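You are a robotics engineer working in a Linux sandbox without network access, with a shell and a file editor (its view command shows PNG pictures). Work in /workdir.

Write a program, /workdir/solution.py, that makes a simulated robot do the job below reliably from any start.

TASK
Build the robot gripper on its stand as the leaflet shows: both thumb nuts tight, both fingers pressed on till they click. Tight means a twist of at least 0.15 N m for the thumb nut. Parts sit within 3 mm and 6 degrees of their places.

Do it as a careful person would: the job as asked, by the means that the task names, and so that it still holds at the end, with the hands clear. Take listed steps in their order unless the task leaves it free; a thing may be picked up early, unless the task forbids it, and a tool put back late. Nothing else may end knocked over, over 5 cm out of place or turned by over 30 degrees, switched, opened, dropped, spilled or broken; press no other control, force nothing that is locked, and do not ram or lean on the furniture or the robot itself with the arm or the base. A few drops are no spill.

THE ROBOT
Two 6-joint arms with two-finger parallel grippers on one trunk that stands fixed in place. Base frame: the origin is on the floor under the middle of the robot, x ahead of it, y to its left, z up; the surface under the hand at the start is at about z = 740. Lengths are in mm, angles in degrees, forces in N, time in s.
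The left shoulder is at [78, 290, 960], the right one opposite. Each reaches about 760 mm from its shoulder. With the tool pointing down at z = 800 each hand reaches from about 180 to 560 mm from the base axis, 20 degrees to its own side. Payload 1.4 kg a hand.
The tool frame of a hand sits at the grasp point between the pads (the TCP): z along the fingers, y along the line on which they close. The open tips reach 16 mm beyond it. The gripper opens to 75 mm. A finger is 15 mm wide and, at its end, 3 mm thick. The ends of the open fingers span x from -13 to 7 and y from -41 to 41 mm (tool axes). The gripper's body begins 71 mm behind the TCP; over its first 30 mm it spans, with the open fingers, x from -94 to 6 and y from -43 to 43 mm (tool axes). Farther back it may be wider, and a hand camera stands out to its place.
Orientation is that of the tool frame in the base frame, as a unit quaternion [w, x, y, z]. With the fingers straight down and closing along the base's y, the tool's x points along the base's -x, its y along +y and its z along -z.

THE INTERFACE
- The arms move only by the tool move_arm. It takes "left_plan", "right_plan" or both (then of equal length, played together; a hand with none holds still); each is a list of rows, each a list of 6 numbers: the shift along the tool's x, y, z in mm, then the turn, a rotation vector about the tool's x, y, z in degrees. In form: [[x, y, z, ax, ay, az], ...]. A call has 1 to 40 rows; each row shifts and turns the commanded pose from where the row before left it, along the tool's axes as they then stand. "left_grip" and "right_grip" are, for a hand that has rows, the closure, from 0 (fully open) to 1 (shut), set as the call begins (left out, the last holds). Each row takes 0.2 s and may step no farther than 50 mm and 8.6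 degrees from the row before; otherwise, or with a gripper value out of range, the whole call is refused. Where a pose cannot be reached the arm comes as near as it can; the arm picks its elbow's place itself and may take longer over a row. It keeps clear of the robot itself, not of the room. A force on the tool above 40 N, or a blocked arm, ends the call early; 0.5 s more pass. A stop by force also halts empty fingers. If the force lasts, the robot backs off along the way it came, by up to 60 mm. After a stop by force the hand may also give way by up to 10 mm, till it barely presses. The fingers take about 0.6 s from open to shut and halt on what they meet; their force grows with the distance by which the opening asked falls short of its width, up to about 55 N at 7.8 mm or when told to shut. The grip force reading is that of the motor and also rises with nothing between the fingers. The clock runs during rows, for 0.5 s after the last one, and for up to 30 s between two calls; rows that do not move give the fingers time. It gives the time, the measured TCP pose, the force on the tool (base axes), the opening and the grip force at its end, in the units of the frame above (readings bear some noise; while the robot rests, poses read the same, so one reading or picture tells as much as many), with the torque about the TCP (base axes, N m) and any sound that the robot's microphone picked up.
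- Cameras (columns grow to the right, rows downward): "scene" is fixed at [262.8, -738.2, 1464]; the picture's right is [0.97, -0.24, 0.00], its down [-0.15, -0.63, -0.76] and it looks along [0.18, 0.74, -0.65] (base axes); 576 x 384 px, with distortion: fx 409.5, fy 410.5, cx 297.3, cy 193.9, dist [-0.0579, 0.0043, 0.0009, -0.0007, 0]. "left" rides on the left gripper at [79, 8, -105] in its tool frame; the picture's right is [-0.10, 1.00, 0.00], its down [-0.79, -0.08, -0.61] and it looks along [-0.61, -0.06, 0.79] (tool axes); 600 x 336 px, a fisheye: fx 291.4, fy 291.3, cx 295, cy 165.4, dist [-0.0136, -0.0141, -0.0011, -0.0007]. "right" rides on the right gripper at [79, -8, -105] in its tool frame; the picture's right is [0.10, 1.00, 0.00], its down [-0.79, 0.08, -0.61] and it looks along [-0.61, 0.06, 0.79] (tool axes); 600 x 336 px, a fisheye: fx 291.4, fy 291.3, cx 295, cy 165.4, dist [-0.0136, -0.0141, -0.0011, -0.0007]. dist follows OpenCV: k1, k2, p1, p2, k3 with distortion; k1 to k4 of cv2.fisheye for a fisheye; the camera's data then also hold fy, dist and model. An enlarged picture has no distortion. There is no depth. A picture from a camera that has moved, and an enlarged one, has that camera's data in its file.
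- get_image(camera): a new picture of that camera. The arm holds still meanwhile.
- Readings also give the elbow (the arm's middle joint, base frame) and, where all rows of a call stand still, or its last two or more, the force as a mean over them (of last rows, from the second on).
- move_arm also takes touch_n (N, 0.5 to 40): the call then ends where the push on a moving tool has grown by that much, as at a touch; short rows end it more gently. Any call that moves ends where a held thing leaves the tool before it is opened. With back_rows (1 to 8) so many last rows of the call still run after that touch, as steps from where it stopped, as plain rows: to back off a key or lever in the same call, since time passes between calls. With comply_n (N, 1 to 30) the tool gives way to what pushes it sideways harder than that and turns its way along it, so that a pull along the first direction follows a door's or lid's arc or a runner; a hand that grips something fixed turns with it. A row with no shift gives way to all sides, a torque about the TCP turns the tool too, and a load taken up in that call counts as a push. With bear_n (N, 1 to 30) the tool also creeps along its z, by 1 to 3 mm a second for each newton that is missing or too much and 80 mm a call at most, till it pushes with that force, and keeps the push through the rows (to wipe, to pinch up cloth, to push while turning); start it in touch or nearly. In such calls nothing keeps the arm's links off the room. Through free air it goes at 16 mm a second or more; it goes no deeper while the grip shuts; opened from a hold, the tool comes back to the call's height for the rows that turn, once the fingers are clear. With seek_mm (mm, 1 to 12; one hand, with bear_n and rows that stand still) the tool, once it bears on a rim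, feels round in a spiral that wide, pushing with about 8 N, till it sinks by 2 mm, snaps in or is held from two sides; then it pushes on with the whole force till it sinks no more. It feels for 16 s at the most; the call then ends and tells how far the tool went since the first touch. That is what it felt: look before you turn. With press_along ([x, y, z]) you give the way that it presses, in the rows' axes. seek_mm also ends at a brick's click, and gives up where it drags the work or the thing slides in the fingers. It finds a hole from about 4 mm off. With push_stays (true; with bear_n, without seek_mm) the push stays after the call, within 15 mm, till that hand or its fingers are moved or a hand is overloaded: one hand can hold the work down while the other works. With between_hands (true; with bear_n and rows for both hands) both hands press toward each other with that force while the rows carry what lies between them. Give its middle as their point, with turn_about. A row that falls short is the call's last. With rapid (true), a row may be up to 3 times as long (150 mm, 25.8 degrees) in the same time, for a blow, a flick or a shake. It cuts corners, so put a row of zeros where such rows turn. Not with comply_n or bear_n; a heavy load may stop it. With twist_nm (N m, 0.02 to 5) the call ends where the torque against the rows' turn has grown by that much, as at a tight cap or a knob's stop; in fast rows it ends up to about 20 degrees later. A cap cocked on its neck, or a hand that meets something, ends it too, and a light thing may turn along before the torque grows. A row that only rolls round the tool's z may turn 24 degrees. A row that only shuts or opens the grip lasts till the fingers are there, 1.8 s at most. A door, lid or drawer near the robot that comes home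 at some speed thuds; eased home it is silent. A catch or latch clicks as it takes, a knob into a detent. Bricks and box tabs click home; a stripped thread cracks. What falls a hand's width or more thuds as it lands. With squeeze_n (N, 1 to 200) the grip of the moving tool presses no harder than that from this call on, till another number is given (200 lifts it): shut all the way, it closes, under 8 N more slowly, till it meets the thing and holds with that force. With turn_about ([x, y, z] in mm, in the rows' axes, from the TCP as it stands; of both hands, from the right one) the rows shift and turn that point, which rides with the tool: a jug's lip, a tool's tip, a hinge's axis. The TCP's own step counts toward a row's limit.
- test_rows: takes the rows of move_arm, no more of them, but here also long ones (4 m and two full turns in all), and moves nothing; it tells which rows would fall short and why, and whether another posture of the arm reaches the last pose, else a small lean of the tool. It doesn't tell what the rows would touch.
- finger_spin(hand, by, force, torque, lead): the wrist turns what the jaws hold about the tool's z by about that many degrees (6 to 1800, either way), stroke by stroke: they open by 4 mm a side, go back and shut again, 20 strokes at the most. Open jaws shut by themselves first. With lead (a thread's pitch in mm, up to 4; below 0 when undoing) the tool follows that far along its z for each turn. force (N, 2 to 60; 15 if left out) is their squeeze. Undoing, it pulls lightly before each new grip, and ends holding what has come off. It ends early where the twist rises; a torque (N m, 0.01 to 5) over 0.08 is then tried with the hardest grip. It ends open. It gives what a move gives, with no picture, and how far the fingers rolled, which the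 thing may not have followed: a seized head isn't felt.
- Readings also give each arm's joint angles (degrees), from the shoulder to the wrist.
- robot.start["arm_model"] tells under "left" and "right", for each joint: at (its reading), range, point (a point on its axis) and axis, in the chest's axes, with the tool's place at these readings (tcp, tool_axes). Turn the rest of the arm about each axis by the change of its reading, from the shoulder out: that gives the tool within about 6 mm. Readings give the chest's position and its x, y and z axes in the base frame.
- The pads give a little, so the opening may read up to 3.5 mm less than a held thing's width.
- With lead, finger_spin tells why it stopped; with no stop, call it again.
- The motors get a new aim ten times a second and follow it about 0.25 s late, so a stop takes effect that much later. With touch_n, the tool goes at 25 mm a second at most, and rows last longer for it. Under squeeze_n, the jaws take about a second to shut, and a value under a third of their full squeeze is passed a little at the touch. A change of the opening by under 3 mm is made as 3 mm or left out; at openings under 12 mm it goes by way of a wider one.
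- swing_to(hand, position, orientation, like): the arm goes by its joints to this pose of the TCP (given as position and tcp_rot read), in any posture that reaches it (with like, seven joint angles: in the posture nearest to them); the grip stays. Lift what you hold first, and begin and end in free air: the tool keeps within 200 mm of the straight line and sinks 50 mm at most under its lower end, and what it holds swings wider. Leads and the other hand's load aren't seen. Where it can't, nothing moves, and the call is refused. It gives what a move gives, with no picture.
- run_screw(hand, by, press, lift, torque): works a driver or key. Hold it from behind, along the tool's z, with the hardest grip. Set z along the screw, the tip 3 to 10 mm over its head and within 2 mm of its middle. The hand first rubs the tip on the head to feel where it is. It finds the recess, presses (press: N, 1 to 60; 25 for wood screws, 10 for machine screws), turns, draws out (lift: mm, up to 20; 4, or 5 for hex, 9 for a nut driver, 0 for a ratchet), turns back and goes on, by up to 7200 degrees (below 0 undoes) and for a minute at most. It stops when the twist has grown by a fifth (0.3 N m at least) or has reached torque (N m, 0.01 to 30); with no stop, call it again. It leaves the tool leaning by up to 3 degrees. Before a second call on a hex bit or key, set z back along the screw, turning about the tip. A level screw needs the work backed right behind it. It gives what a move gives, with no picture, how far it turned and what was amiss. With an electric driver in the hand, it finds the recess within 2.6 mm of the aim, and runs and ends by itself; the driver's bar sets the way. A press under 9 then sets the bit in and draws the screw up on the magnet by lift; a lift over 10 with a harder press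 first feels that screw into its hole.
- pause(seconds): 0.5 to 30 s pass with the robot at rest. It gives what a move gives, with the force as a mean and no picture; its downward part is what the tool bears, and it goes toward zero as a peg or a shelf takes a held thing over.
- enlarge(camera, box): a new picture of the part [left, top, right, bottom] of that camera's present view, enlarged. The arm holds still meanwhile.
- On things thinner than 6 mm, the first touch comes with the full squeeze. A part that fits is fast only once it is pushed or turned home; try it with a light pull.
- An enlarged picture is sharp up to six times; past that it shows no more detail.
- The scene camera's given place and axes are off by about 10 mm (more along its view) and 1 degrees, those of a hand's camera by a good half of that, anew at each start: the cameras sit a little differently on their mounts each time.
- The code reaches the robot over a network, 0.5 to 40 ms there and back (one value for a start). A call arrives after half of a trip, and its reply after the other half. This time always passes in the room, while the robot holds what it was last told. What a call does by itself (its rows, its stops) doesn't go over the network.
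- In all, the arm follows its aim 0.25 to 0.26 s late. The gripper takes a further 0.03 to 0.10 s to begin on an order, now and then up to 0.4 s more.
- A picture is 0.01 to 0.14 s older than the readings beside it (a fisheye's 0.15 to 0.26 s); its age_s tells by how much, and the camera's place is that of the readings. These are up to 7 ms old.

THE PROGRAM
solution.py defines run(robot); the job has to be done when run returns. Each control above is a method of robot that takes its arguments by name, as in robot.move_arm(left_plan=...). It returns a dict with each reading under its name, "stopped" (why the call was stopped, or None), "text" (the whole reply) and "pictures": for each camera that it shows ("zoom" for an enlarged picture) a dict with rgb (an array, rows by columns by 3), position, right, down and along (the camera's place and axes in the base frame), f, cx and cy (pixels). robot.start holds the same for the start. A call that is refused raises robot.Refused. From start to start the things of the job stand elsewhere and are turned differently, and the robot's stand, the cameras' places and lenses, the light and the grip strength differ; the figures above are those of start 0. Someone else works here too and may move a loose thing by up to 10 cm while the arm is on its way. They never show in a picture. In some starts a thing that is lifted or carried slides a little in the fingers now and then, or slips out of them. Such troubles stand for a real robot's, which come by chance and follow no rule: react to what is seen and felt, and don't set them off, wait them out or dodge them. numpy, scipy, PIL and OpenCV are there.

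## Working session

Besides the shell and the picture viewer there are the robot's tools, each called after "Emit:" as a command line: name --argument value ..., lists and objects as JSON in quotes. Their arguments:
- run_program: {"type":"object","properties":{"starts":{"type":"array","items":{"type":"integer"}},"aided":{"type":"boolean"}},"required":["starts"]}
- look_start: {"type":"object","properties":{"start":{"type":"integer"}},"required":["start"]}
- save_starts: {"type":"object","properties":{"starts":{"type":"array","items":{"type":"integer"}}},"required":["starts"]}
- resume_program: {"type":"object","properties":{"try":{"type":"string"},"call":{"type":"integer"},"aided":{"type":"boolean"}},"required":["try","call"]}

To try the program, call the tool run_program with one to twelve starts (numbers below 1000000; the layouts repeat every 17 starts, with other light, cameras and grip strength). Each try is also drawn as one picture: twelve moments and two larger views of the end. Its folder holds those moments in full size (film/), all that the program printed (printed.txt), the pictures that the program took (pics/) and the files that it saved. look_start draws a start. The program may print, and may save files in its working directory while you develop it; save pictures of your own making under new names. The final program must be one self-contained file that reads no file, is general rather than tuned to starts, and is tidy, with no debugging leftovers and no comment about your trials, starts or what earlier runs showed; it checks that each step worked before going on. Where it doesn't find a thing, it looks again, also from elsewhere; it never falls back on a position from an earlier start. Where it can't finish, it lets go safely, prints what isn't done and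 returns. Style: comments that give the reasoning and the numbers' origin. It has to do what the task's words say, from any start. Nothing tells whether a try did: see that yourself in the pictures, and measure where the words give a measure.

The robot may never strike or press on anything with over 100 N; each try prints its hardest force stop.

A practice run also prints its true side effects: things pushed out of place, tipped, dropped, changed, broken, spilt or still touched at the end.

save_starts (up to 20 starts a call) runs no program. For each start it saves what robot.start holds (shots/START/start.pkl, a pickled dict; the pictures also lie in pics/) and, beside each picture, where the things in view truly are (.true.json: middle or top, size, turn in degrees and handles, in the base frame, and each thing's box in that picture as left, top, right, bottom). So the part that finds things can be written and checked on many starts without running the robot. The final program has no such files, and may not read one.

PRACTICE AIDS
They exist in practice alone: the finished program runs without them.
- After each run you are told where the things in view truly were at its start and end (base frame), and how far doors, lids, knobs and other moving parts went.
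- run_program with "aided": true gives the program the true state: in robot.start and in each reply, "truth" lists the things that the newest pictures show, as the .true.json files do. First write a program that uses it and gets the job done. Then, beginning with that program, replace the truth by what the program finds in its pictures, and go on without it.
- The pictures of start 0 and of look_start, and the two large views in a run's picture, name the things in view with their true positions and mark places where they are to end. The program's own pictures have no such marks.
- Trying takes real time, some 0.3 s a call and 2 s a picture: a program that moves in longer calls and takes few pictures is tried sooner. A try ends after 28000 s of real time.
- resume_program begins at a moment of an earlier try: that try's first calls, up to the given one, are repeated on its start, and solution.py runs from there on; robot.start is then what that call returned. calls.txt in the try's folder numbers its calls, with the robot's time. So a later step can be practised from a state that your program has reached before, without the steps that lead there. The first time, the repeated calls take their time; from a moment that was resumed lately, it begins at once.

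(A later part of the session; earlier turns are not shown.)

```bash
cd /workdir; cat src/i_grasp.py
```

```text
from h_find import *


# ----------------------------------------------------------------------------------------------
# Choosing grips: which arm takes a part how, and whether it has to set it down on the way.
# ----------------------------------------------------------------------------------------------

STANDOFF = 55.0  # the hand stops this far short of a part, to look at it
REGRASP = 7.0  # what setting a part down and taking it anew costs, on the scale of the grips' costs
# Turns of a hand out of true that the closing jaws make good: one jaw raised, more lean, another heading.
SKEWS = np.array(list(product((0, -8, 8, -16, 16), (0, -3.3, 3.3), (0, -10, 10, -20, 20, -28, 28))), float)
LOOSE = RACK, FINGER, PAD, MAST, CAMERA  # these have play in their seats, and give way to a light touch
CAPS = PAD, CAMERA  # these slip over the tip of a tall part, which a push would rock


class Stuck(Halt):
    """There is no way on from here that the planner knows."""


class Holds:
    """Ways to hold a part: for each the tool's pose in the part's frame, the width and a cost."""

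    def __init__(self, found, taken=False):
        self.found = found
        self.tools, self.widths, self.costs = (np.array(v, float) for v in zip(*found))
        self.corners = np.array([hand_corners(w + 10) for w in self.widths])
        self.taken = np.arange(len(found)) >= len(found) - taken  # the last one may be the grip that a hand has now


def own_depth(model, T, width):
    """How far a hand at T, in a part's frame, keeps off that part; its body has to keep 4 mm more."""
    inside = apply(inv(T), model.skin())
    return min(hand_depth(inside, width).min(), BODY_BULK.depth(inside).min() - 4)


@lru_cache(maxsize=None)
def holds_of(kind):
    found = []
    for axis, width, point, cost in kind.grips:
        for y in (axis, -axis):
            for angle in range(0, 360, 10):
                z = turn(angle * y) @ np.roll(axis, 1)
                R = np.c_[np.cross(y, z), y, z]
                T = pose(R, point - R @ PINCH)
                found.append((T, width, cost))
                # Where the part lies too low for that, the jaws take less of it and keep 2.5 mm off the table.
                for rest in kind.rests:
                    rise = 2.5 - apply(rest @ T, hand_corners(width))[:, 2].min()
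                    if 0.7 < rise < 7.5 and abs(rest[2, :3] @ y) < 0.1 and rest[2, :3] @ z < -0.5:
                        found.append((shift(*rise * rest[2, :3]) @ T, width, cost + 0.2 * rise))
    # The jaws have to close on the right place even if the hand comes 2 mm too far.
    return Holds([(T, width, cost) for T, width, cost in found if own_depth(kind.model, T @ shift(0, 0, 2), width) > -0.6])


def skewed(tools, skews):
    """Rows of tool poses, each row turned about the jaws' tips by one of the skews."""
    tips = tools @ np.r_[PINCH, 1]
    facing = spin(2, np.degrees(np.arctan2(-tools[..., 0, 1], tools[..., 1, 1])))
    roll, pitch, yaw = (spin(k, skews[:, k, None]) for k in range(3))
    R = facing @ yaw @ roll @ pitch @ np.swapaxes(facing, -1, -2) @ tools[..., :3, :3]
    return poses(R, tips[..., :3] - R @ PINCH)


class Site:
    """A pose at which an arm is to take or leave a part, with a cost for each hold. The costs come
    from the reach alone at first; check() adds what the surroundings allow."""

    def __init__(self, room, arm, thing, holds, W, extra=0.0, step=None, skews=SKEWS[:1]):
        self.room, self.arm, self.thing, self.holds, self.step = room, arm, thing, holds, step
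        self.parts, self.checked = np.tile(W @ thing.kind.turns, (len(skews), 1, 1)), {}
        skews = np.repeat(skews, len(thing.kind.turns), 0)
        self.skewed = np.hypot(skews[:, 0], skews[:, 2])
        self.tools = self.parts[:, None] @ holds.tools
        if skews.any():
            self.tools = skewed(self.tools, skews)
        floor = (holds.corners @ self.tools[..., 2, :3, None])[..., 0].min(-1) + self.tools[..., 2, 3] - room.table
        rise = np.clip(2.2 - floor, 0, 3.0 * skews.any())
        self.tools[..., 2, 3] += rise
        floor += rise
        usable = (self.tools[..., 2, 2] < -0.15) & (floor > np.where(holds.taken, -10, 1.8))
        tools = self.tools[usable]
        raised, backed = shift(0, 0, step.clear + 8 if step else 30) @ tools, tools @ shift(0, 0, -STANDOFF)
        q = [arm.chain.joints(T) for T in ([tools, raised] if step else [tools, raised, backed])]
        margin = np.min([arm.margin(angles) for angles in q], 0)
        margin += 2.5 * np.broadcast_to(holds.taken, usable.shape)[usable]
        leaning = np.degrees(np.arccos(np.clip(-tools[:, 2, 2], -1, 1)))
        # The camera sees best from 20 to 60 degrees above a part; from straight above the jaws hide its foot.
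        view = np.degrees(np.arcsin(unit(tools[:, :3, :3] @ (arm.mount()[:3, 3] - PINCH))[:, 2]))
        cost = (leaning / 45) ** 2 + (np.maximum(16 - margin, 0) / 7) ** 2 + np.maximum(4 - floor[usable], 0) / 2
        cost += np.maximum(np.abs(view - 40) - 22, 0) / (7 if step else 25) + np.maximum(5 - view, 0) / 4
        if step:
            # A nearly stretched arm makes poor small moves.
            cost += (np.maximum(arm.chain.crank + 32 - q[0][:, 2], 0) / 7) ** 2
            cost += (np.maximum(view - 60, 0) / 8) ** 2 * (thing.kind in CAPS)
        self.table = np.full(usable.shape, np.inf)
        self.table[usable] = np.where(margin > 4, cost, np.inf)
        self.table += (self.skewed[:, None] / 8) ** 1.5 + rise + extra
        self.costs = self.table.min(0)

    def check(self, h):
        """Settle the cost of a hold, and the best of the part's equal turns for it."""
        room, width, best = self.room, self.holds.widths[h], (np.inf, None, None)
        least = 0.3 if self.holds.taken[h] else 2.0
        for s in np.argsort(self.table[:, h]):
            if self.table[s, h] >= best[0]:
                break
            T = self.tools[s, h]
            if self.step:
                way = [shift(0, 0, up) @ T for up in np.arange(self.step.drop(self.holds.tools[h], width), self.step.clear + 8, 15)]
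            else:
                way = [T, T @ shift(0, 0, -0.4 * STANDOFF), T @ shift(0, 0, -STANDOFF), shift(0, 0, 15) @ T]
            shut = min([room.hand_gap(W, width, [self.thing], floor=False) for W in way[:None if self.step else 1]], default=0.0)
            for spare, dearer in ((12, 0), (7, 0.7)) if self.step else ((22, 0), (11, 1.0)):
                opening, gap = min(width + spare + self.skewed[s] / 2, OPEN), shut
                if self.skewed[s]:
                    gap = min(gap, own_depth(self.thing.model, inv(self.parts[s]) @ T, opening))
                for W in way:
                    if gap >= least:
                        gap = min(gap, room.hand_gap(W, opening, [self.thing], floor=False))
                cost = self.table[s, h] + dearer + (max(7 - gap, 0) / 3) ** 2
                if gap >= least and cost < best[0] and room.link_gap(self.arm, self.arm.chain.joints(T)) > 8:
                    best = min(best, (cost + self.blind(s, T), s, opening), key=lambda b: b[0])
        self.costs[h], self.checked[h] = best[0], best[1:]

    def blind(self, s, T):
        """The cost of what other things hide of the part from the hand's camera."""
        skin, up = self.thing.model.skin(), shift(0, 0, self.step.rim + 3 if self.step else 0)
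        marks = apply(up @ self.parts[s], skin[::len(skin) // 24])
        eyes = [(up @ T @ shift(0, 0, -back) @ self.arm.mount())[:3, 3] for back in ((0,) if self.step else (0, STANDOFF))]
        return 12 * np.mean([self.room.hidden(eye, marks, [self.thing]).mean() ** 2 for eye in eyes])

    def choice(self, h):
        """The part's pose, the tool's pose and the opening for a checked hold."""
        s, opening = self.checked[h]
        return self.parts[s], self.tools[s, h], opening


class Planner(Finder):
    def __init__(self, robot):
        super().__init__(robot)
        self.placed = {}  # the part that each finished step has put in
        self.shunned = []  # grips that have failed in this step: (arm, tool's pose in the part, whether at the seat)
        self.fresh_grip = False  # whether the grip that a hand has now is yet to fail

    def free_spots(self, thing):
        """The roomiest place in each of five strips of the table, from right to left."""
        spots = []
        for middle in (-280, -130, 0, 130, 280):
            grid = np.array([(x, middle + y, self.table + 8) for x in range(240, 481, 20) for y in range(-60, 61, 20)])
            room = np.min([bulk_of(t.model).depth(apply(inv(t.pose), grid)) - (50 if t is self.stand else 0)
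                           for t in self.standing([thing])] + [wall.depth(grid) - 40 for wall in self.walls], 0)
            score = np.minimum(room, thing.model.radius + 60) - 0.1 * norm(grid[:, :2] - [340, middle])
            if room[score.argmax()] > 0.3 * thing.model.radius + 15:
                spots.append(grid[score.argmax()] - [0, 0, 8])
        return spots

    def stopovers(self, thing):
        """Poses in which a part could be set down, with what each costs beyond a plain regrasp."""
        kind, found = thing.kind, []
        for spot in self.free_spots(thing):
            for k, rest in enumerate(kind.rests):
                upright = abs(rest[2, 2]) > 0.99
                for angle in range(0, (kind.period or 1) if upright else 360, 30):
                    W = pose(rot_z(angle)) @ rest
                    W = shift(*spot) @ shift(*-apply(W, kind.model.middle)[:2]) @ W
                    if self.part_gap(kind.model, W, [thing], floor=False) > 15:
                        cost = (k > (kind is FINGER)) + 2.0 * (kind is BOARD) + max(300 - spot[0], 0) / 40
                        found.append((W, cost))
        return found

    def plan(self, thing, step=None):
        """The next leg of the cheapest way to bring a part to its seat, or with no step to a free spot:
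        (hold, site), where it is to be taken or, if it is in hand, left. Holds like the shunned ones cost more."""
        holds, holder = holds_of(thing.kind), self.holder(thing)
        if holder:
            holds = Holds(holds.found + [(inv(holder.held[1]), holder.span, 0.0)], taken=True)
        own = np.array([np.where(holds.taken, np.inf, holds.costs)] * 2)

        def site(arm, W, at=None, **more):
            failed = [(thing.kind.turns @ T)[:, None, :3, :3] for one, T, seated in self.shunned if one is arm and seated == bool(at)]
            alike = sum(np.linalg.norm(holds.tools[:, :3, :3] - R, axis=(2, 3)).min(0) < 0.4 for R in failed)
            extra = (REGRASP + 2 if at else 2.5) * alike * ~(holds.taken & self.fresh_grip)
            return Site(self, arm, thing, holds, W, extra, at, **more)

        starts = None if holder else [site(arm, thing.pose) for arm in self.arms]
        cost, sites = np.inf, [[], []]
        if step:
            sites = [[site(arm, step.seat(self), step)] for arm in self.arms]
            cost, path = self.cheapest(holder, starts, sites, np.zeros(1), own)
        if cost > REGRASP + 4:
            stops = self.stopovers(thing)
            sites = [known + [Site(self, arm, thing, holds, *s) for s in stops] for arm, known in zip(self.arms, sites)]
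            final = np.r_[0, np.full(len(stops), np.inf)] if step else np.zeros(len(stops))
            cost, path = self.cheapest(holder, starts, sites, final, own)
            if cost > 2 * REGRASP + 12 and not holder and (thing.kind.period or lean(thing.pose) > 20):
                starts = [site(arm, thing.pose, skews=SKEWS) for arm in self.arms]
                cost, path = self.cheapest(holder, starts, sites, final, own)
        if cost == np.inf:
            raise Stuck("no grip brings the %s to its place" % thing.kind.name)
        LOG('plan', thing, cost, [(s.arm.side[0], 'seat' if s.step else s.choice(h)[0][:2, 3].round(), int(holds.widths[h]), round(180 - lean(s.choice(h)[1])), s.costs[h]) + (('skew', s.skewed[s.checked[h][0]]) if s.skewed[s.checked[h][0]] else ()) for h, s in path])  # dev
        S.path = path  # dev
        return path[0]

    def cheapest(self, holder, starts, sites, final, own):
        """Shortest path over sites and holds. sites lists the same poses for each arm, and final is 0
        for those where the path may end. The sites on the best path are checked until it stands."""
        between = np.array([[site.costs for site in row] for row in sites]).reshape(2, len(final), own.shape[1])
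        for _ in range(3000 if len(final) else 0):
            # With n regrasps left: the cost to come for a part left at each site, and for one in hand.
            onward, ahead = [final], [(between + final[:, None]).min(1)]
            for _ in range(3 if final.max() > 0 else 0):
                onward.append(np.minimum(final, (between + (own + ahead[-1])[:, None]).min((0, 2)) + REGRASP))
                ahead.append((between + onward[-1][:, None]).min(1))
            if holder:
                total = np.full(own.shape, np.inf)
                total[self.arms.index(holder), -1] = ahead[-1][self.arms.index(holder), -1]
            else:
                total = np.array([site.costs for site in starts]) + own + ahead[-1]
            if total.min() == np.inf:
                break
            a, h = np.unravel_index(total.argmin(), total.shape)
            path = [] if holder else [(a, None, h)]
            for n in reversed(range(len(onward))):
                m = (between[a, :, h] + onward[n]).argmin()
                path.append((a, m, h))
                if final[m] == 0:
                    break
                a, h = np.unravel_index((between[:, m] + own + ahead[n - 1]).argmin(), own.shape)
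                path.append((a, m, h))
            legs = [(h, starts[a] if m is None else sites[a][m]) for a, m, h in path]
            if all(h in site.checked for h, site in legs):
                return total.min(), legs
            for (a, m, h), (_, site) in zip(path, legs):
                if h not in site.checked:
                    site.check(h)
                    if m is not None:
                        between[a, m, h] = site.costs[h]
        return np.inf, None

    def easiest_grip(self, thing, W, holds):
        """The best of some holds on a part at W: (cost, hold, site)."""
        best = np.inf, None, None
        for arm in self.arms:
            site = Site(self, arm, thing, holds, W)
            for h in np.argsort(site.costs + holds.costs):
                if site.costs[h] + holds.costs[h] >= best[0]:
                    break
                site.check(h)
                best = min(best, (site.costs[h] + holds.costs[h], h, site), key=lambda b: b[0])
        return best

    def walled_in(self):
        """Loose parts by the stand that the growing gripper would shut off before their turn."""
        found, things, placed = [], self.things, self.placed
        self.things, self.placed = [t for t in things if t.built or not t.kind], dict(placed)
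        for step in (s for s in STEPS if s not in placed):
            near = [t for t in things if t.kind is step.kind and not t.built and norm(t.middle() - self.stand.middle()) < 170]
            found += [t for t in near if t not in found and self.easiest_grip(t, t.pose, holds_of(t.kind))[0] > 6]
            self.placed[step] = Thing(step.kind, step.seat(self))
            self.things.append(self.placed[step])
        self.things, self.placed = things, placed
        return found


# ----------------------------------------------------------------------------------------------
# The leaflet's steps.
# ----------------------------------------------------------------------------------------------

class Step:
    """Put a part at a place in the stand's frame, or in the frame of the part from an earlier step.

    rim: the height over the seat at which the part meets its guide; play: how far off it may be there.
    clear: the height from which it is lowered straight. flush: it is as wide as what it sits on."""

    def __init__(self, kind, place, rim, play, clear=0.0, flush=False, on=None, thread=0.0):
        self.kind, self.place, self.rim, self.play, self.flush, self.on = kind, place, rim, play, flush, on
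        self.clear, self.thread, self.click = max(clear, rim + 10), thread, kind is FINGER
        self.socket = np.array([0, -10.15 * self.click, 0])  # where the part is best pushed

    def seat(self, room):
        return (room.placed[self.on].pose if self.on else room.stand.pose) @ self.place

    def nominal(self, room):
        """The seat, if all that lies under it were exactly in its place."""
        return (self.on.nominal(room) if self.on else room.stand.pose) @ self.place

    def drop(self, hold, width):
        """The part is let go 2 mm under this height, to slide home by itself: a cap, and a flush part
        in jaws that reach below it. 0 for a part that is pushed home."""
        if self.flush:
            return max(0.0, 2.0 - apply(hold, hand_corners(width))[:, 2].min())
        return 4.0 if self.kind in CAPS else 0.0

    def past(self, drop):
        """Under this height a part is surely in its guide."""
        return max(drop + 1.5, self.rim - (3 if self.kind in CAPS else 4))


HALF = pose(rot_z(180))
MOTOR_STEP = Step(MOTOR, shift(0, 0, 37.6), 10, 0.5, clear=25)
DECK_STEP = Step(DECK, shift(0, 0, 79.9), 35.4, 1.2, flush=True)
RACK_STEPS = [Step(RACK, T @ shift(-16, -17.5, 85.9), 10.6, 0.6, clear=32) for T in (np.eye(4), HALF)]
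FINGER_STEPS = [Step(FINGER, shift(-5.5, 9.55, 21.5), 12.5, 1.0, on=step) for step in RACK_STEPS]
PAD_STEPS = [Step(PAD, shift(0, 8.46, 43.6), 22.4, 0.7, on=step) for step in FINGER_STEPS]
MAST_STEP = Step(MAST, shift(0, -58, 30.2), 14, 0.7)
STEPS = [MOTOR_STEP,
         Step(CAPACITOR, shift(32, 0, 37.6), 7.8, 0.5, clear=45),
         Step(BOARD, shift(-32, 0, 37.6), 10.7, 0.5, clear=45),
         Step(SHELL, shift(0, 0, 33.9), 3.7, 1.3, clear=92),
         DECK_STEP,
         Step(PINION, shift(0, 0, 48.3), 9.7, 1.0, on=MOTOR_STEP),
         *RACK_STEPS,
         Step(COVER, shift(0, 0, 96.5), 23.4, 1.0, flush=True),
         *[Step(NUT, shift(x, 0, 108.3), 7, 1.0, thread=6.0) for x in STUDS],
         *FINGER_STEPS,
         *PAD_STEPS,
         MAST_STEP,
         Step(CAMERA, shift(0, 0, 51), 9, 1.0, on=MAST_STEP)]
```

```bash
cd /workdir; cat src/h_find.py
```

```text
from g_look import *


# ----------------------------------------------------------------------------------------------
# Finding the parts: blobs that nothing known accounts for are tried against the kit's shapes.
# ----------------------------------------------------------------------------------------------

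EASEL_MODEL = Model([EASEL])
# Right shapes score about 0.45 to 0.9 and wrong ones up to 0.55: a middling score needs a second view.
LIKELY, SURE = 0.36, 0.62


def disc(radius):
    return cv2.getStructuringElement(cv2.MORPH_ELLIPSE, (2 * int(radius) + 1,) * 2)


def silhouette(picture, solids, grow=0):
    """The pixels that (model, pose in the camera) pairs cover, grown by so many pixels."""
    mask = np.zeros(picture.rgb.shape[:2], np.uint8)
    for model, T in solids:
        for piece in model.pieces:
            seen = apply(T, piece.corners)
            if seen[:, 2].max() > 20:
                seen[:, 2] = np.maximum(seen[:, 2], 20)
                cv2.fillConvexPoly(mask, cv2.convexHull(picture.pixels(seen).round().astype(np.int32)), 1)
    return cv2.dilate(mask, disc(grow)) > 0


def settle(picture, model, W, hiders, spread, reaches=(9, 5, 3)):
    """Fit a model that stands near W (base frame); spread is about its middle, in base axes."""
    middle, back = apply(W, model.middle), inv(picture.pose)
    moved = lambda v: about(middle, v) @ W
    result = fit([(picture, model, hiders)], lambda v: [back @ moved(v)], spread, reaches=reaches)
    return moved(result.values), result


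def likeness(picture, model, T, hiders):
    """The share of a model's visible pixels that have the tint they should, and the share that is visible."""
    corners = picture.pixels(apply(T, model.corners))
    pixels = np.stack(np.meshgrid(*np.linspace(corners.min(0), corners.max(0), 26).T), -1).reshape(-1, 2)
    back = inv(T)
    depth, piece = model.hit(back[:3, 3], picture.rays(pixels) @ back[:3, :3].T)
    pixels, depth, piece = pixels[piece >= 0], depth[piece >= 0], piece[piece >= 0]
    seen = picture.holds(pixels)
    for other, where in hiders:
        back = inv(where)
        seen &= other.hit(back[:3, 3], picture.rays(pixels) @ back[:3, :3].T)[0] > depth
    if not seen.any():
        return 0.0, 0.0
    right = [max(picture.tints[model.pieces[k].tint][v, u], 0.7 * picture.tints["glare"][v, u])
             for (u, v), k in zip(pixels[seen].astype(int), piece[seen])]
    return float(np.mean(right)), float(seen.mean())


def judge(picture, model, T, hiders, result):
    """For a fitted pose: its evidence, by which it compares with other poses of the same part, and its
    likelihood. A fifth of the edge points meet an edge by chance."""
    tinted = likeness(picture, model, T, hiders)[0]
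    return result.counts[0] * (result.share - 0.2) * tinted, result.share * tinted


class Finder(Sight):
    def __init__(self, robot):
        super().__init__(robot)
        self.easel = None

    def missing(self):
        return [kind for kind in KINDS if sum(t.kind is kind for t in self.things) < kind.count]

    def loose(self, kind):
        return [t for t in self.standing() if t.kind is kind and not t.built]

    def hiders(self, picture, skip=()):
        """All that is known to stand in a picture, the hands' loads included."""
        back = inv(picture.pose)
        solids = [picture.hand] + [(t.model, back @ t.pose) for t in self.standing(skip)]
        solids += [(a.held[0].model, back @ a.tool() @ a.held[1]) for a in self.arms if a.held and a.held[0] not in skip]
        solids += [(hand_model(round(a.width, 1)), back @ a.tool()) for a in self.arms if a is not picture.arm]
        cone = np.arctan(norm(picture.size / 2 + np.abs(picture.centre - picture.size / 2)) / picture.f)
        middles = [(apply(T, model.middle), model.radius) for model, T in solids]
        return [solid for solid, (m, r) in zip(solids, middles)
                if norm(m) < r or np.arccos(m[2] / norm(m)) - np.arcsin(r / norm(m)) < cone]

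    # The leaflet -----------------------------------------------------------------------------

    def set_easel(self, T, spare=0.0):
        """Keep clear of the easel, of spare mm to both its sides, and of the room's wall behind it."""
        wide = EASEL.corners + np.sign(EASEL.corners) * [spare, 0, 0]
        self.walls[1:] = [Hull(apply(T, wide)), Hull(apply(T, block(900, (200, 300), (0, 600)).corners))]

    def find_easel(self, pictures):
        """The card has a white margin; beside it and before it lies the darker table."""
        across, up = np.linspace(-205, 205, 30), np.linspace(8, 110, 8)
        inside = np.vstack([np.c_[across, np.full(30, 2.0), np.full(30, 6.5)]]
                           + [np.c_[np.full(8, x), up / 2, 3 + up * 0.866] for x in (-206, 206)])
        outside = np.vstack([inside[:30] * [1, 0, 0] - [0, 5, 0], inside[30:] * [216 / 206, 1, 1]])
        grid = np.stack(np.meshgrid(np.arange(-120, 121, 5), np.arange(110, 260, 4), np.arange(-9, 9.1, 1.2)), -1).reshape(-1, 3)
        places = self.stand.pose @ poses(spin(2, grid[:, 2]), grid * [1, 1, 0])
        score = np.zeros(len(grid))
        for picture in pictures:
            T = inv(picture.pose) @ places
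            white = np.where(silhouette(picture, self.hiders(picture), 4), 0, picture.tints["white"] - 0.5)
            for points, sign in ((inside, 1), (outside, -1)):
                seen = np.swapaxes(T[:, :3, :3] @ points.T + T[:, :3, 3:], 1, 2)
                score += sign * sample(white.astype(np.float32), picture.pixels(seen)).sum(1)
        if score.max() < 12:
            return False
        self.easel = places[score.argmax()]
        self.set_easel(self.easel, 5)
        return True

    # Loose things ----------------------------------------------------------------------------

    def table_in(self, picture):
        """The pixels that show the table top: the hull of its grey, less the easel."""
        cells = np.stack(np.meshgrid(*(np.arange(0, n, 4) for n in picture.size)), -1)
        u, v, _ = np.moveaxis(apply(inv(self.stand.pose), on_plane(picture, cells, self.table)), -1, 0)
        grey = picture.tints["table"][::4, ::4] & (np.abs(u) < 700) & (v > -330) & (v < 420)
        grey = cv2.erode(grey.astype(np.uint8), disc(2))
        mask = np.zeros(picture.rgb.shape[:2], np.uint8)
        if grey.any():
            hand = silhouette(picture, [picture.hand])[::4, ::4] & (cv2.dilate(grey, disc(40)) > 0)
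            cv2.fillConvexPoly(mask, cv2.convexHull(cells[(grey > 0) | hand].astype(np.int32)), 1)
        if self.easel is not None:
            mask[silhouette(picture, [(EASEL_MODEL, inv(picture.pose) @ self.easel)], 8)] = 0
        return cv2.erode(mask, disc(4)) > 0

    def blobs(self, picture, key, area):
        """Patches of a key tint, or of edges, that no known thing covers: (mask, middle) each, big ones first."""
        scale = picture.f / norm(on_plane(picture, picture.centre, self.table) - picture.pose[:3, 3])  # pixels a mm
        if key == "grey":
            dx, dy = picture.slopes
            mask = cv2.blur((dx * dx + dy * dy).sum(-1), (3, 3)) > 4.5 ** 2
        else:
            mask = cv2.morphologyEx(picture.tints[key].astype(np.uint8), cv2.MORPH_OPEN, disc(2)) > 0
        mask &= area & ~silhouette(picture, self.hiders(picture), 3.5 * scale)
        mask = cv2.morphologyEx(mask.astype(np.uint8), cv2.MORPH_CLOSE, disc(4 * scale))
        count, labels, boxes, _ = cv2.connectedComponentsWithStats(mask)
        return [(labels == k, boxes[k, :2] + boxes[k, 2:4] / 2, boxes[k, 2:4]) for k in 1 + np.argsort(-boxes[1:, 4])
                if boxes[k, 4] > 90 * scale ** 2 and boxes[k, 2:4].min() > 7 * scale]

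    def lay(self, picture, model, W, pixel):
        """A pose over the table's origin, moved along the table until the model's middle lies at a pixel."""
        middle = apply(W, model.middle)
        return shift(*(on_plane(picture, pixel, self.table + middle[2]) - middle)) @ W

    def match(self, picture, blob, kind, rests, hiders):
        """The best (score, likelihood, pose) of a kind for a blob, over its rests and headings."""
        mask, middle, size = blob
        model, back = kind.model, inv(picture.pose)
        radius = picture.f * model.radius / norm(on_plane(picture, middle, self.table) - picture.pose[:3, 3])
        if size.max() < (1.0 if kind.key == "grey" else 0.6) * radius:
            return 0.0, 0.0, None
        reach = min(0.35 * radius + 0.5 * abs(norm(size) - 2 * radius) + 6, 90)
        coarse = 3 if radius < 70 else 5
        slid = []
        for rest in rests:
            period = 360.0 if abs(rest[2, 2]) < 0.99 else kind.pattern if kind.period or kind.pattern < 360 else 1.0
            for angle in np.linspace(0, period, int(np.radians(period) * radius / (2.6 * coarse)) + 1, endpoint=False):
                W = pose(rot_z(angle)) @ rest
                T = back @ self.lay(picture, model, W, middle)
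                change, score = best_shift(picture, [(model, T)], reach, coarse=coarse)
                slid.append((score, rest, self.lay(picture, model, W, picture.pixels(apply(change @ T, model.middle)))))
        best = 0.0, 0.0, None
        for _, rest, W in sorted(slid, key=lambda s: -s[0])[:4]:
            W, result = settle(picture, model, W, hiders, [4, 4, 1.2, 0.6, 0.6, 6])
            tinted, visible = likeness(picture, model, back @ W, hiders)
            covered = (mask & silhouette(picture, [(model, back @ W)], 3 + 0.04 * radius)).sum() / mask.sum()
            likely = result.share * tinted * min(1.0, visible / 0.75) * min(1.0, covered / 0.8)
            if likely * (1 + covered) > best[0]:
                level = pose(rot_z(heading(W @ inv(rest)))) @ rest
                best = likely * (1 + covered), likely, self.lay(picture, model, level, picture.pixels(apply(back @ W, model.middle)))
        return best

    def recheck(self, picture, thing):
        """How well a picture bears out a thing within 6 mm of its known place, and its pose by that
        picture; None if the picture doesn't show that place well."""
        hiders, T = self.hiders(picture, [thing]), inv(picture.pose) @ thing.pose
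        if not picture.holds(picture.pixels(apply(T, thing.model.corners)), 10).all():
            return None
        if likeness(picture, thing.model, T, hiders)[1] < 0.8:
            return None
        middle = apply(T, thing.model.middle)
        change, _ = best_shift(picture, [(thing.model, T)], 6 * picture.f / middle[2], hiders)
        slid = on_plane(picture, picture.pixels(apply(change, middle)), thing.middle()[2]) - thing.middle()
        W, result = settle(picture, thing.model, shift(*slid) @ thing.pose, hiders, [3, 3, 0.8, 0.4, 0.4, 4])
        return result.share * likeness(picture, thing.model, inv(picture.pose) @ W, hiders)[0], W

    def review(self, picture, wanted, skip=()):
        """Bring the known things up to date with a picture. What was in doubt, or is not where it
        was, has to be found anew. Gives the places of the blobs that are left unexplained. wanted: kinds
        with the ways they may lie, or None for whatever is missing, any way up."""
        doubted = []
        for thing in self.standing(skip):
            if not thing.built and thing.model is not REST and thing is not self.stand:
                seen = self.recheck(picture, thing)
                if seen and (thing.likely < SURE and thing.model not in HOLDER_SET or seen[0] < 0.22):
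                    doubted.append(thing)
                    doubted += [t for t in self.things if t.model is REST and norm(t.middle() - thing.middle()) < 25]
                elif seen and seen[0] > LIKELY and thing.likely < SURE:
                    thing.likely = 1 - (1 - thing.likely) * (1 - seen[0])
        self.things = [t for t in self.things if t not in doubted]
        LOG('review', doubted)  # dev
        if not wanted:
            known = [t.model for t in self.things]
            wanted = [(kind, rests) for kind, rests in ANY_WAY
                      if all(known.count(model) < (member.count if member else 1) for member, model, _ in kind.members)]
        area, left = self.table_in(picture), []
        rim = ~cv2.erode((area & ~silhouette(picture, [picture.hand])).astype(np.uint8), disc(8), borderValue=0).astype(bool)
        for key in ("orange", "brass", "blue", "wood", "black", "green", "grey"):
            for blob in self.blobs(picture, key, area)[:8]:
                hiders = self.hiders(picture)
                if silhouette(picture, hiders)[blob[0]].mean() > 0.5:
                    continue
                found = [self.match(picture, blob, kind, rests, hiders) + (kind,) for kind, rests in wanted if kind.key == key]
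                _, likely, W, kind = max(found, key=lambda f: f[0], default=(0, 0, None, None))
                LOG('  blob', key, on_plane(picture, blob[1], 750)[:2].round(), [(f[3].name, round(f[1], 2)) for f in found if f[1] > 0.2])  # dev
                if likely > LIKELY and abs(W[1, 3]) < 660 and min(w.depth(W[None, :3, 3])[0] for w in self.walls) > 0:
                    # A blob that runs out of view may be a corner of something bigger.
                    self.enter(kind, W, likely * (0.85 if rim[blob[0]].any() else 1), doubted)
                elif not rim[blob[0]].any():
                    left.append(on_plane(picture, blob[1], self.table + 10))
        return left

    def enter(self, kind, W, likely, doubted):
        """Note a find, unless it overlaps something more likely. One too many of a kind puts the others in doubt."""
        for member, model, offset in kind.members:
            new = Thing(member, W @ offset, model, likely)
            for old in doubted:
                if old.model is model and norm(old.middle() - new.middle()) < 12:
                    new.likely = 1 - (1 - likely) * (1 - old.likely)
            clashes = [t for t in self.standing() if norm(t.middle() - new.middle()) < t.model.radius + model.radius
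                       and (t.model is model or not any({t.model, model} <= s for s in (HOLDER_SET, REST_SET)))
                       and least_depth(bulk_of(t.model).depth, model, inv(t.pose) @ new.pose) < -2]
            if all(t.likely < new.likely for t in clashes):
                self.things = [t for t in self.things if t not in clashes]
                alike = [t for t in self.standing() if t.model is model and not t.built]
                if sum(t.model is model for t in self.things) >= (member.count if member else 1):
                    for thing in alike if new.likely >= SURE else ():
                        thing.likely = min(thing.likely, 0.5)
                    new.likely = min(new.likely, 0.6)
                self.things.append(new)

    def scan(self, place, wanted, radius=150, turn_taken=0):
        """Look at a place on the table with the arm that has the easier way there, or on odd turns
        with the other one; gives what review() does."""
        arms = sorted((a for a in self.arms if not a.held), key=lambda a: norm(place - a.chain.foot))
        if turn_taken % 2 and norm(place - arms[-1].chain.foot) < 650:
            arms.reverse()
        distance = (330, 420) if radius > 100 else (220, 340)
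        for arm in arms:
            picture = self.look_at(arm, place, radius, distance, (35, 60) if turn_taken else (45, 80))
            if picture:
                return self.review(picture, wanted)
        return []

    def survey(self, places, wanted, needed=KINDS):
        """Look over places until nothing that is needed is missing, and again at all that is in doubt."""
        places, odd, looks = list(places), [], []
        looked = lambda place: sum(norm(place - p) < 35 for p in looks)
        for _ in range(90):
            lacking = any(kind in needed for kind in self.missing())
            doubts = [t.middle() for t in self.standing() if t.likely < SURE and t.kind and looked(t.middle()) < 3]
            odd = [p for p in odd if looked(p) < 2 and all(norm(t.middle() - p) > 0.8 * t.model.radius for t in self.things)]
            if lacking and places:
                odd += self.scan(places.pop(0), wanted)
            elif doubts or (lacking and odd):
                place = min(doubts or odd, key=lambda p: min(norm(p - a.tool()[:3, 3]) for a in self.arms))
                odd += self.scan(place, wanted, 100, looked(place))
                looks.append(place)
            else:
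                break
        for kind in KINDS:
            alike = sorted((t for t in self.things if t.kind is kind), key=lambda t: -t.likely - t.built)
            self.things = [t for t in self.things if t not in alike[kind.count:]]
        for thing in self.things:
            thing.likely = max(thing.likely, SURE)
        return not any(kind in needed for kind in self.missing())

    def tiles(self, offset=0.0):
        """Places about 190 mm apart that cover the table but for the leaflet, in the order of a sweep by each arm."""
        sweep = [(280, 100), (280, 310), (280, 520), (460, 520), (640, 500), (640, 300), (460, 310), (460, 100), (640, 95)]
        places = [np.array([x + offset, side * (y - offset), self.table]) for side in (1, -1) for x, y in sweep]
        return [p for p in places if self.walls[1].depth(p + [0, 0, 5]) > -20]

    def find_all(self):
        """Find the stand, the arms' errors, the leaflet's easel and the whole kit."""
        self.find_stand()
        self.set_easel(self.stand.pose @ shift(15, 135, 0), 90)  # wherever it may stand
        self.calibrate()
        for attempt in range(3):
            corners = [apply(self.stand.pose, [u, 190, 20]) for u in (-210, 210)]
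            pictures = [self.look_at(arm, p, 170, (340, 450), (30, 55)) for arm, p in zip(self.arms, corners)]
            if self.find_easel([p for p in pictures if p]):
                break
        return self.survey(self.tiles(), LAID_OUT) or self.survey(self.tiles(70), None)
```

```bash
cd /workdir; cat src/d_shapes.py src/k_screw.py
```

```text
from c_chain import *
from functools import lru_cache


# ----------------------------------------------------------------------------------------------
# The kit. All sizes are in mm and were measured by fitting these shapes to enlarged pictures.
# A part's frame has its origin in the middle of its underside, as it sits in the finished gripper.
# The stand's frame: x to the robot's right, y away from the robot, z up.
# ----------------------------------------------------------------------------------------------

STUDS = (-61.0, 61.0)
FEET = 2.0  # the stand's plate, and with it its frame, lies this high over the table

STAND = Model(
    [block(74.8, 44.8, (0, 5.8), "navy"), Rod(0, 0, 25.5, 5.8, 27, "steel"),
     block(71.9, 27.9, (27, 33.9), "steel"), block(68.4, 24.45, (33.9, 36.1), "steel"),
     block(68.4, 24.45, (36.1, 37.6), "steel", taper=1.6),
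     Rod(0, 0, 19, 37.6, 47.6, "steel"), Rod(32, 0, 10.85, 37.6, 45.4, "black"),
     block((-36.17, -27.83), 20.4, (37.6, 48.3), "black"),
     block(11.55, (-69.55, -46.45), (30.2, 44.2), "steel"), block(11.55, (-69.55, -25), (26.45, 30.2), "steel")]
    + [Rod(x, y, 4.7, 5.8, 9.1, "steel") for x in (-64, 64) for y in (-35, 35)]
    + [rod for x in STUDS for rod in (Rod(x, 0, 2.91, 37.6, 102.7, "steel"), Rod(x, 0, 2.91, 102.7, 113.9, "bright"),
                                      Rod(x, 0, 2.91, 113.9, 115.3, "bright", top=1.95))],
    [Rod(0, 0, 15.5, 37.6, 47.6), Rod(32, 0, 8.5, 37.6, 45.4), block((-33.55, -30.45), 17.6, (37.6, 48.3)),
     block(7.8, (-65.8, -50.2), (30.2, 44.2))])

# The wooden holder of board and mast, with the board's slot at its origin; the cover's wooden rest.
HOLDER = Model([block((-20.4, 70.5), 26.2, (0, 5), "wood"), block(6.8, 24.3, (5, 17.6), "wood"),
                block((37.9, 64.1), 13.1, (5, 17.6), "wood")])
REST = Model([block(55, 25, (0, 4), "wood", drawn=False)]
             + [block(x, 25, (4, 18), "wood", drawn=False) for x in ((-55, -45), (45, 55))])

# The leaflet: an A3 card that leans back by 30 degrees over a foot. Its origin is at its lower edge.
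EASEL = Hull([(x, y, z) for x in (-210, 210) for y, z in ((0, 0), (0, 3), (148, 260), (185, 0))])


class Kind:
    """A kind of part.

    period: it looks and fits the same after this turn about its z axis (0: it is round).
    grips: (axis on which the jaws close, width, point between their tips, how poor a hold it is).
    rests: the ways it can lie on the table, as rotations.
    key: the tint by which it stands out in a picture; "grey" ones do so only by their edges.
    """

    def __init__(self, name, count, key, model, period, grips, rests, pattern=None):
        self.name, self.count, self.key, self.model, self.period, self.grips = name, count, key, model, period, grips
        self.mass = 0.02
        self.members = [(self, model, np.eye(4))]  # what is found when this shape is
        self.pattern = pattern or period or 360.0  # the turn after which its picture repeats
        self.turns = np.array([pose(rot_z(a)) for a in np.arange(0, 360, period or 15.0)])
        self.rests = [pose(R, (0, 0, -(model.skin() @ R.T)[:, 2].min())) for R in rests]


X, Y, Z = np.eye(3)
UP, OVER = np.eye(3), rot_x(180)

MOTOR = Kind("motor", 1, "black", Model(
    [Rod(0, 0, 15, 0, 30.6, "steel"), Rod(0, 0, 15, 30.6, 42.3, "black"), Rod(0, 0, 3, 42.3, 56.8, "steel"),
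     Rod(0, 0, 3, 56.8, 58, "steel", top=2)]),
    0, [(Y, 30, (0, 0, 31), 0), (Y, 30, (0, 0, 23), 1)], [UP, rot_y(90)])

CAPACITOR = Kind("capacitor", 1, "blue", Model([Rod(0, 0, 8, 0, 29.6, "blue"), Rod(0, 0, 6.5, 29, 29.7, "bright")]),
                 0, [(Y, 16, (0, 0, 21), 0), (Y, 16, (0, 0, 25), 2)], [UP, rot_y(90), OVER])

BOARD = Kind("driver board", 1, "green", Model([block(1.05, 17, (0, 36), "green"), block(3.95, 9, (15.6, 30.4), "black")]),
             180, [(X, 8, (0, 0, 25), 0), (X, 8, (0, 0, 30), 1), (Y, 34, (0, 0, 27), 1)], [rot_y(90), rot_y(90) @ rot_y(10)])

SHELL = Kind("shell", 1, "grey", Model([block(72, 28, (0, 46), "cream")], [block(69, 25, (-1, 47))]),
             180, [(Y, 56, (0, 0, 34), 0), (Y, 56, (-20, 0, 36), 2), (Y, 56, (20, 0, 36), 2), (Z, 46, (0, 16, 23), 3),
                   (X, 3, (70.5, 0, 36), 4), (X, 3, (-70.5, 0, 36), 4)],
             [UP, rot_x(90)])

DECK = Kind("deck", 1, "grey", Model(
    [block(72, 28, (0, 6), "slate"), block(72, (24.7, 28), (6, 16.6), "slate"), block(72, (-28, -24.7), (6, 16.6), "slate"),
     block((24, 72), 10.9, (6, 16.6), "slate"), block((-72, -24), 10.9, (6, 16.6), "slate")],
    [Rod(x, 0, 3.55, 0, 16.6) for x in STUDS] + [Rod(0, 0, 4.9, 0, 6)]),
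    180, [(Y, 56, (0, 0, 11.5), 0), (Z, 16.6, (0, 22, 8.3), 3), (Z, 16.6, (0, -22, 8.3), 3)],
    [UP, OVER, rot_x(90)])

PINION = Kind("pinion", 1, "brass", Model(
    [Rod(0, 0, 11.1, 0, 9, "brass"), Rod(0, 0, 7, 9, 20, "brass")]
    + [Hull(apply(pose(rot_z(a)), [(r, s * w, z) for r, w in ((10.8, 1.27), (13.75, 0.6)) for s in (-1, 1) for z in (0, 9)]),
            "brass") for a in range(0, 360, 18)], [Rod(0, 0, 3.33, 0, 20)]),
    0, [(Y, 14, (0, 0, 19.5), 0), (Y, 14, (0, 0, 21.5), 2)], [UP, OVER, rot_y(90), rot_y(110)], pattern=18.0)

RACK = Kind("rack", 2, "grey", Model(
    [block(41, (-6.25, 3.8), (0, 10), "steel"), block((-13.5, 2.5), (-4.5, 3.3), (10, 22), "steel"),
     block((-11.4, 0.4), (-4.5, 3.3), (22, 32.8), "steel"), block((-11.4, 0.4), (-4.5, 3.3), (32.8, 34), "steel", taper=1.2)]
    + [Hull([(x + s * w, y, z) for y, w in ((3.5, 1.5), (6.4, 0.5)) for s in (-1, 1) for z in (0, 10)], "steel")
       for x in -35 + 3.92 * np.arange(20)]),
    360, [(Y, 8, (-5.5, -0.6, 21), 0), (X, 16, (-5.5, -0.6, 20.5), 0.5), (Y, 8, (-5.5, -0.6, 28), 1), (Z, 10, (12, -1, 5), 3)],
    [UP, rot_x(90), rot_x(-95)])

COVER = Kind("cover", 1, "grey", Model(
    [block(72, 28, (0, 5.8), "steel")],
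    [Rod(x, 0, 3.6, 0, 5.8) for x in STUDS] + [Rod(0, 0, 8.4, 0, 5.8), block((1, 51), (13.2, 23.6), (0, 5.8)),
                                               block((-51, -1), (-23.6, -13.2), (0, 5.8))]),
    180, [(Y, 56, (0, 0, 4), 0), (Z, 5.8, (-14, 20, 2.9), 3), (Z, 5.8, (14, -20, 2.9), 3)],
    [UP, OVER])

NUT = Kind("thumb nut", 2, "brass", Model([Rod(0, 0, 7, 0, 7, "brass"), Rod(0, 0, 10.9, 7, 18, "brass")], [Rod(0, 0, 3.28, 0, 18)]),
           0, [(Y, 22, (0, 0, 12), 0)], [UP, OVER, rot_y(90), rot_y(60)])

FINGER = Kind("finger", 2, "orange", Model(
    [block(8.93, 17.85, (0, 17.3), "orange"), block(4.46, (0.47, 16.45), (17.3, 64.5), "orange"),
     block(4.46, (0.47, 16.45), (64.5, 66), "orange", taper=1.45)],
    [block(6.3, (-14.5, -5.8), (0, 13))]),
    360, [(Y, 16, (0, 8.5, 34), 0), (Y, 16, (0, 8.5, 50), 1), (Y, 36, (0, 0, 11), 1), (X, 9, (0, 8.5, 50), 1),
          (X, 9, (0, 8.5, 32), 1), (X, 18, (0, 0, 11), 0), (Z, 66, (0, 8.5, 33), 3), (Y, 16, (0, 8.5, 60), 3)],
    [rot_y(95.3), rot_y(-95.3), UP, rot_x(-91.7), rot_x(111)])

SLEEVE = np.vstack([block(7.8, 11.35, (0, 22.8)).corners, block(8.4, 9.9, (2.5, 21)).corners])  # with its ribs
PAD = Kind("finger pad", 2, "black", Model(
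    [Hull(SLEEVE, "black", smooth=True), pebble(7.95, 11.35, (22.6, 25.7), 1.1, "black")], [block(5.1, 8.6, (0, 22.8))]),
    180, [(X, 16, (0, 0, 16), 0), (Y, 23, (0, 0, 16), 0.5), (X, 16, (0, 0, 13), 1), (Y, 23, (0, 0, 13), 1.5)],
    [UP, OVER, rot_y(90), rot_x(90)])

MAST = Kind("mast", 1, "grey", Model([block(7, 7, (0, 58.5), "steel"), block(7, 7, (58.5, 60), "steel", taper=1.5)]),
            90, [(Y, 14, (0, 0, 48), 0), (Y, 14, (0, 0, 54), 1), (Y, 14, (0, 0, 36), 1)], [UP, rot_y(90)])

CAMERA = Kind("camera", 1, "black", Model(
    [block(21, 11.9, (0, 8.9), "black"), block(20.75, 11.5, (8.9, 23.6), "black")]
    + [Rod(x, 0, 6.05, 23.6, 25.6, "bright") for x in (-12, 12)],
    [block(7.6, 7.6, (0, 8.9))] + [Rod(x, 0, 4.35, 25.4, 25.6) for x in (-12, 12)]),
    180, [(Y, 24, (0, 0, 14), 0), (X, 42, (0, 0, 14), 0), (Y, 24, (0, 0, 11.5), 1), (X, 42, (0, 0, 11.5), 1)],
    [UP, OVER, rot_x(90), rot_y(90)])

# Masses in kg, from the arm's sag under the heavier parts; the others weigh too little to matter.
MOTOR.mass, SHELL.mass, DECK.mass, COVER.mass = 0.12, 0.06, 0.18, 0.11

KINDS = [MOTOR, CAPACITOR, BOARD, SHELL, DECK, PINION, RACK, COVER, NUT, FINGER, PAD, MAST, CAMERA]

# Board, mast and cover are laid out on wooden fixtures, and are looked for together with these.
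HELD_UP = [(BOARD, BOARD.model, shift(0, 0, 5.7)), (MAST, MAST.model, shift(51, 0, 5.7))]
FULL_HOLDER = Kind("holder", 0, "wood", Model(HOLDER.pieces + [
    Hull(apply(T, piece.corners), piece.tint) for _, model, T in HELD_UP for piece in model.pieces]), 360, [], [UP])
FULL_HOLDER.members = HELD_UP + [(None, HOLDER, np.eye(4))]
FULL_REST = Kind("rest", 0, "grey", COVER.model, 180, [], [])
FULL_REST.rests, FULL_REST.members = [shift(0, 0, 18)], [(COVER, COVER.model, np.eye(4)), (None, REST, shift(0, 0, -18))]

HOLDER_SET, REST_SET = {HOLDER, BOARD.model, MAST.model}, {REST, COVER.model}

# How the kit is laid out: the fingers lie on a side and all else stands upright.
LAID_OUT = [(kind, kind.rests[:2 if kind is FINGER else 1]) for kind in KINDS + [FULL_HOLDER, FULL_REST]
            if kind not in (BOARD, MAST, COVER)]
ANY_WAY = ([(kind, kind.rests) for kind in KINDS + [FULL_HOLDER, FULL_REST]]
           + [(BOARD, [shift(0, 0, 5.7)]), (MAST, [shift(0, 0, 5.7)])])


# ----------------------------------------------------------------------------------------------
# The robot's hand, in the tool frame, measured in the same way from the other hand's camera.
# ----------------------------------------------------------------------------------------------

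OPEN = 75.0
PINCH = np.array([0.5, 0.0, 9.0])  # the middle of the jaws' last 14 mm, where they hold a small part

# Sections through a jaw: z, the x of its slanted back edge, its inner face at front and back, its
# outer face. The last three count from the tips' inner faces.
JAW_SECTIONS = [(16, -5.45, 0, -0.3, 2.8), (-10.7, -30, 1.88, 0.94, 7.5), (-47, -60.9, 4.43, 2.69, 22.8),
                (-53, -94, 4.8, 2.5, 23), (-60, -94, 4.8, 2.5, 23)]


def jaw_pieces(width, sides=(-1, 1)):
    rings = [[(6.5, front, z), (back, rear, z), (6.5, outer, z), (back, outer, z)]
             for z, back, front, rear, outer in JAW_SECTIONS]
    return [Hull([(x, s * (width / 2 + y), z) for x, y, z in a + b], "jaw", drawn=k < 2)
            for s in sides for k, (a, b) in enumerate(zip(rings, rings[1:]))]


ONE_JAW = Model(jaw_pieces(0, sides=(1,)))
PALM = Model([block((-88, 2), 45, (-76, -54), drawn=False), block((-90, -15), 29, (-200, -76), drawn=False)])
CAMERA_BOOM = Model([block((70, 104), 25, (-131, -96)), block((-15, 70), 12, (-118, -102))])


@lru_cache(maxsize=64)
def hand_model(width):
    """The hand as a picture shows it, at an opening in mm."""
    return Model(jaw_pieces(width) + PALM.pieces)
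from j_work import *


# ----------------------------------------------------------------------------------------------
# Running a thumb nut down. Most studs lie beyond the reach of an upright hand, so the hand leans
# and swings round the stud, stroke by stroke.
# ----------------------------------------------------------------------------------------------

NUT_OPENING = 35.0  # leaves 6 mm on each side of the head for the swing back
SWING_STEP = 6.0  # degrees
PITCH = 1.0  # mm a turn
TWIST = 0.3  # N m: the task asks for 0.15, and the joints' friction blurs the reading by about 0.1


class Screwer(Fitter):
    def best_swing(self, thing, seat):
        """The arm, and the tool's poses in the nut's frame, of the longest clockwise swing that is free."""
        tried, best = [], (0.0, None, None)
        for arm, slant in product(self.arms, range(-45, 46, 5)):
            R = rot_y(180 + slant)
            holds = poses(spin(2, -np.arange(0, 720, SWING_STEP)), (0, 0, 0)) @ pose(R, 14 * Z - R @ PINCH)
            margins = [arm.margin(arm.chain.joints(shift(0, 0, up) @ seat @ holds)) for up in (-6, 0, 25)]
            tried.append((arm, holds, np.min(margins, 0) > 5, 1 - abs(slant) / 150))
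        for arm, holds, usable, worth in sorted(tried, key=lambda t: -t[3] * len(longest_run(t[2]))):
            run = longest_run(usable)
            if len(run) * worth <= best[0]:
                break
            tools = shift(0, 0, -6) @ seat @ holds[run]
            run = run[longest_run([self.hand_gap(T, NUT_OPENING, [thing]) > 2.5
                                   and self.link_gap(arm, arm.chain.joints(T)) > 8 for T in tools])]
            best = max(best, (len(run) * worth, arm, holds[run]), key=lambda b: b[0])
        if best[0] < 8:
            raise Stuck("no hand can turn the thumb nut")
        LOG('swing', best[1].side, SWING_STEP * (len(best[2]) - 1), 180 - lean(best[2][0]))  # dev
        return best[1:]

    def stroke(self, arm, tools, hard):
        """Grip at the first of some tool poses, swing through them, and let go. The end of a hard stroke
        is slow, as the robot feels a twist only then; tells whether that twist came to TWIST."""
        path, tight = arm.chain.joints(tools), False
        quick = path[-8 if hard else -1::-3][::-1]
        arm.follow(np.vstack([np.tile(path[0], (4, 1)), quick]), 0, free=False, rapid=True, squeeze_n=200 if hard else 22)
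        if hard and arm.relax():
            arm.follow(path[-7:], rest=0, free=False, twist_nm=TWIST)
            tight = "torque" in (arm.reply["stopped"] or "")
        LOG('  stroke', hard, tight, arm.width, arm.moment[2], arm.read[5])  # dev
        arm.relax(opening=NUT_OPENING)
        if arm.lost_aim:
            arm.find_aim()
        return tight

    def tighten(self, step):
        """Run a nut down with a light grip, watching its height. Then turn it with the hardest grip until
        the robot has twice felt the twist. The jaws slip at about 0.5 N m, which does the thread no harm."""
        thing, seat = self.placed[step], step.seat(self)
        thing.pose = seat @ shift(0, 0, self.offset(thing, step)[1][2])
        arm, holds = self.best_swing(thing, seat)
        cameras = [arm] + self.post_watcher(arm, seat @ holds[::3], thing, thing.pose)
        self.travel(arm, arm.chain.joints(shift(0, 0, 25) @ seat @ holds[0]), NUT_OPENING, rest=0)
        descent = PITCH * SWING_STEP * (len(holds) - 1) / 360
        felt, expected = 0, np.inf
        for _ in range(9):
            arm.find_aim()
            self.observe(cameras, thing, step, 0.4)
            height = self.offset(thing, step)[1][2] + step.thread
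            LOG(' nut at', height, expected)  # dev
            hard = height < 1.0 or height > expected + 0.6 or felt > 0
            for _ in range(int(max(2.2 if hard else min(height - 0.2, 2.2), 1.01 * descent) / descent)):
                thing.pose = seat @ shift(0, 0, max(height, 0) - step.thread)
                self.swing_back(arm, thing.pose @ holds)
                felt = felt + 1 if self.stroke(arm, thing.pose @ holds, hard) else 0
                expected = height = height - descent * (felt == 0)
                if felt >= 2 and height < 2:
                    thing.pose = seat @ shift(0, 0, -step.thread)
                    return self.retreat(arm)
        self.retreat(arm)
        raise Stuck("a thumb nut won't get tight")

    def swing_back(self, arm, tools):
        """Bring the open hand to the first of the poses of a swing, by way of those in between."""
        now = norm((tools[:, :3, :3] - arm.tool()[:3, :3]).reshape(-1, 9)).argmin()
        if now > 3:
            arm.follow(arm.chain.joints(tools[:now - 2:3][::-1]), free=False, rapid=True)
        else:
            arm.glide(tools[0], 9)


def longest_run(flags):
    """The indices of the longest stretch of true flags."""
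    edges = np.flatnonzero(np.diff(np.r_[0, flags, 0])).reshape(-1, 2)
    return np.arange(*max(edges, key=lambda e: e[1] - e[0], default=(0, 0)))
```

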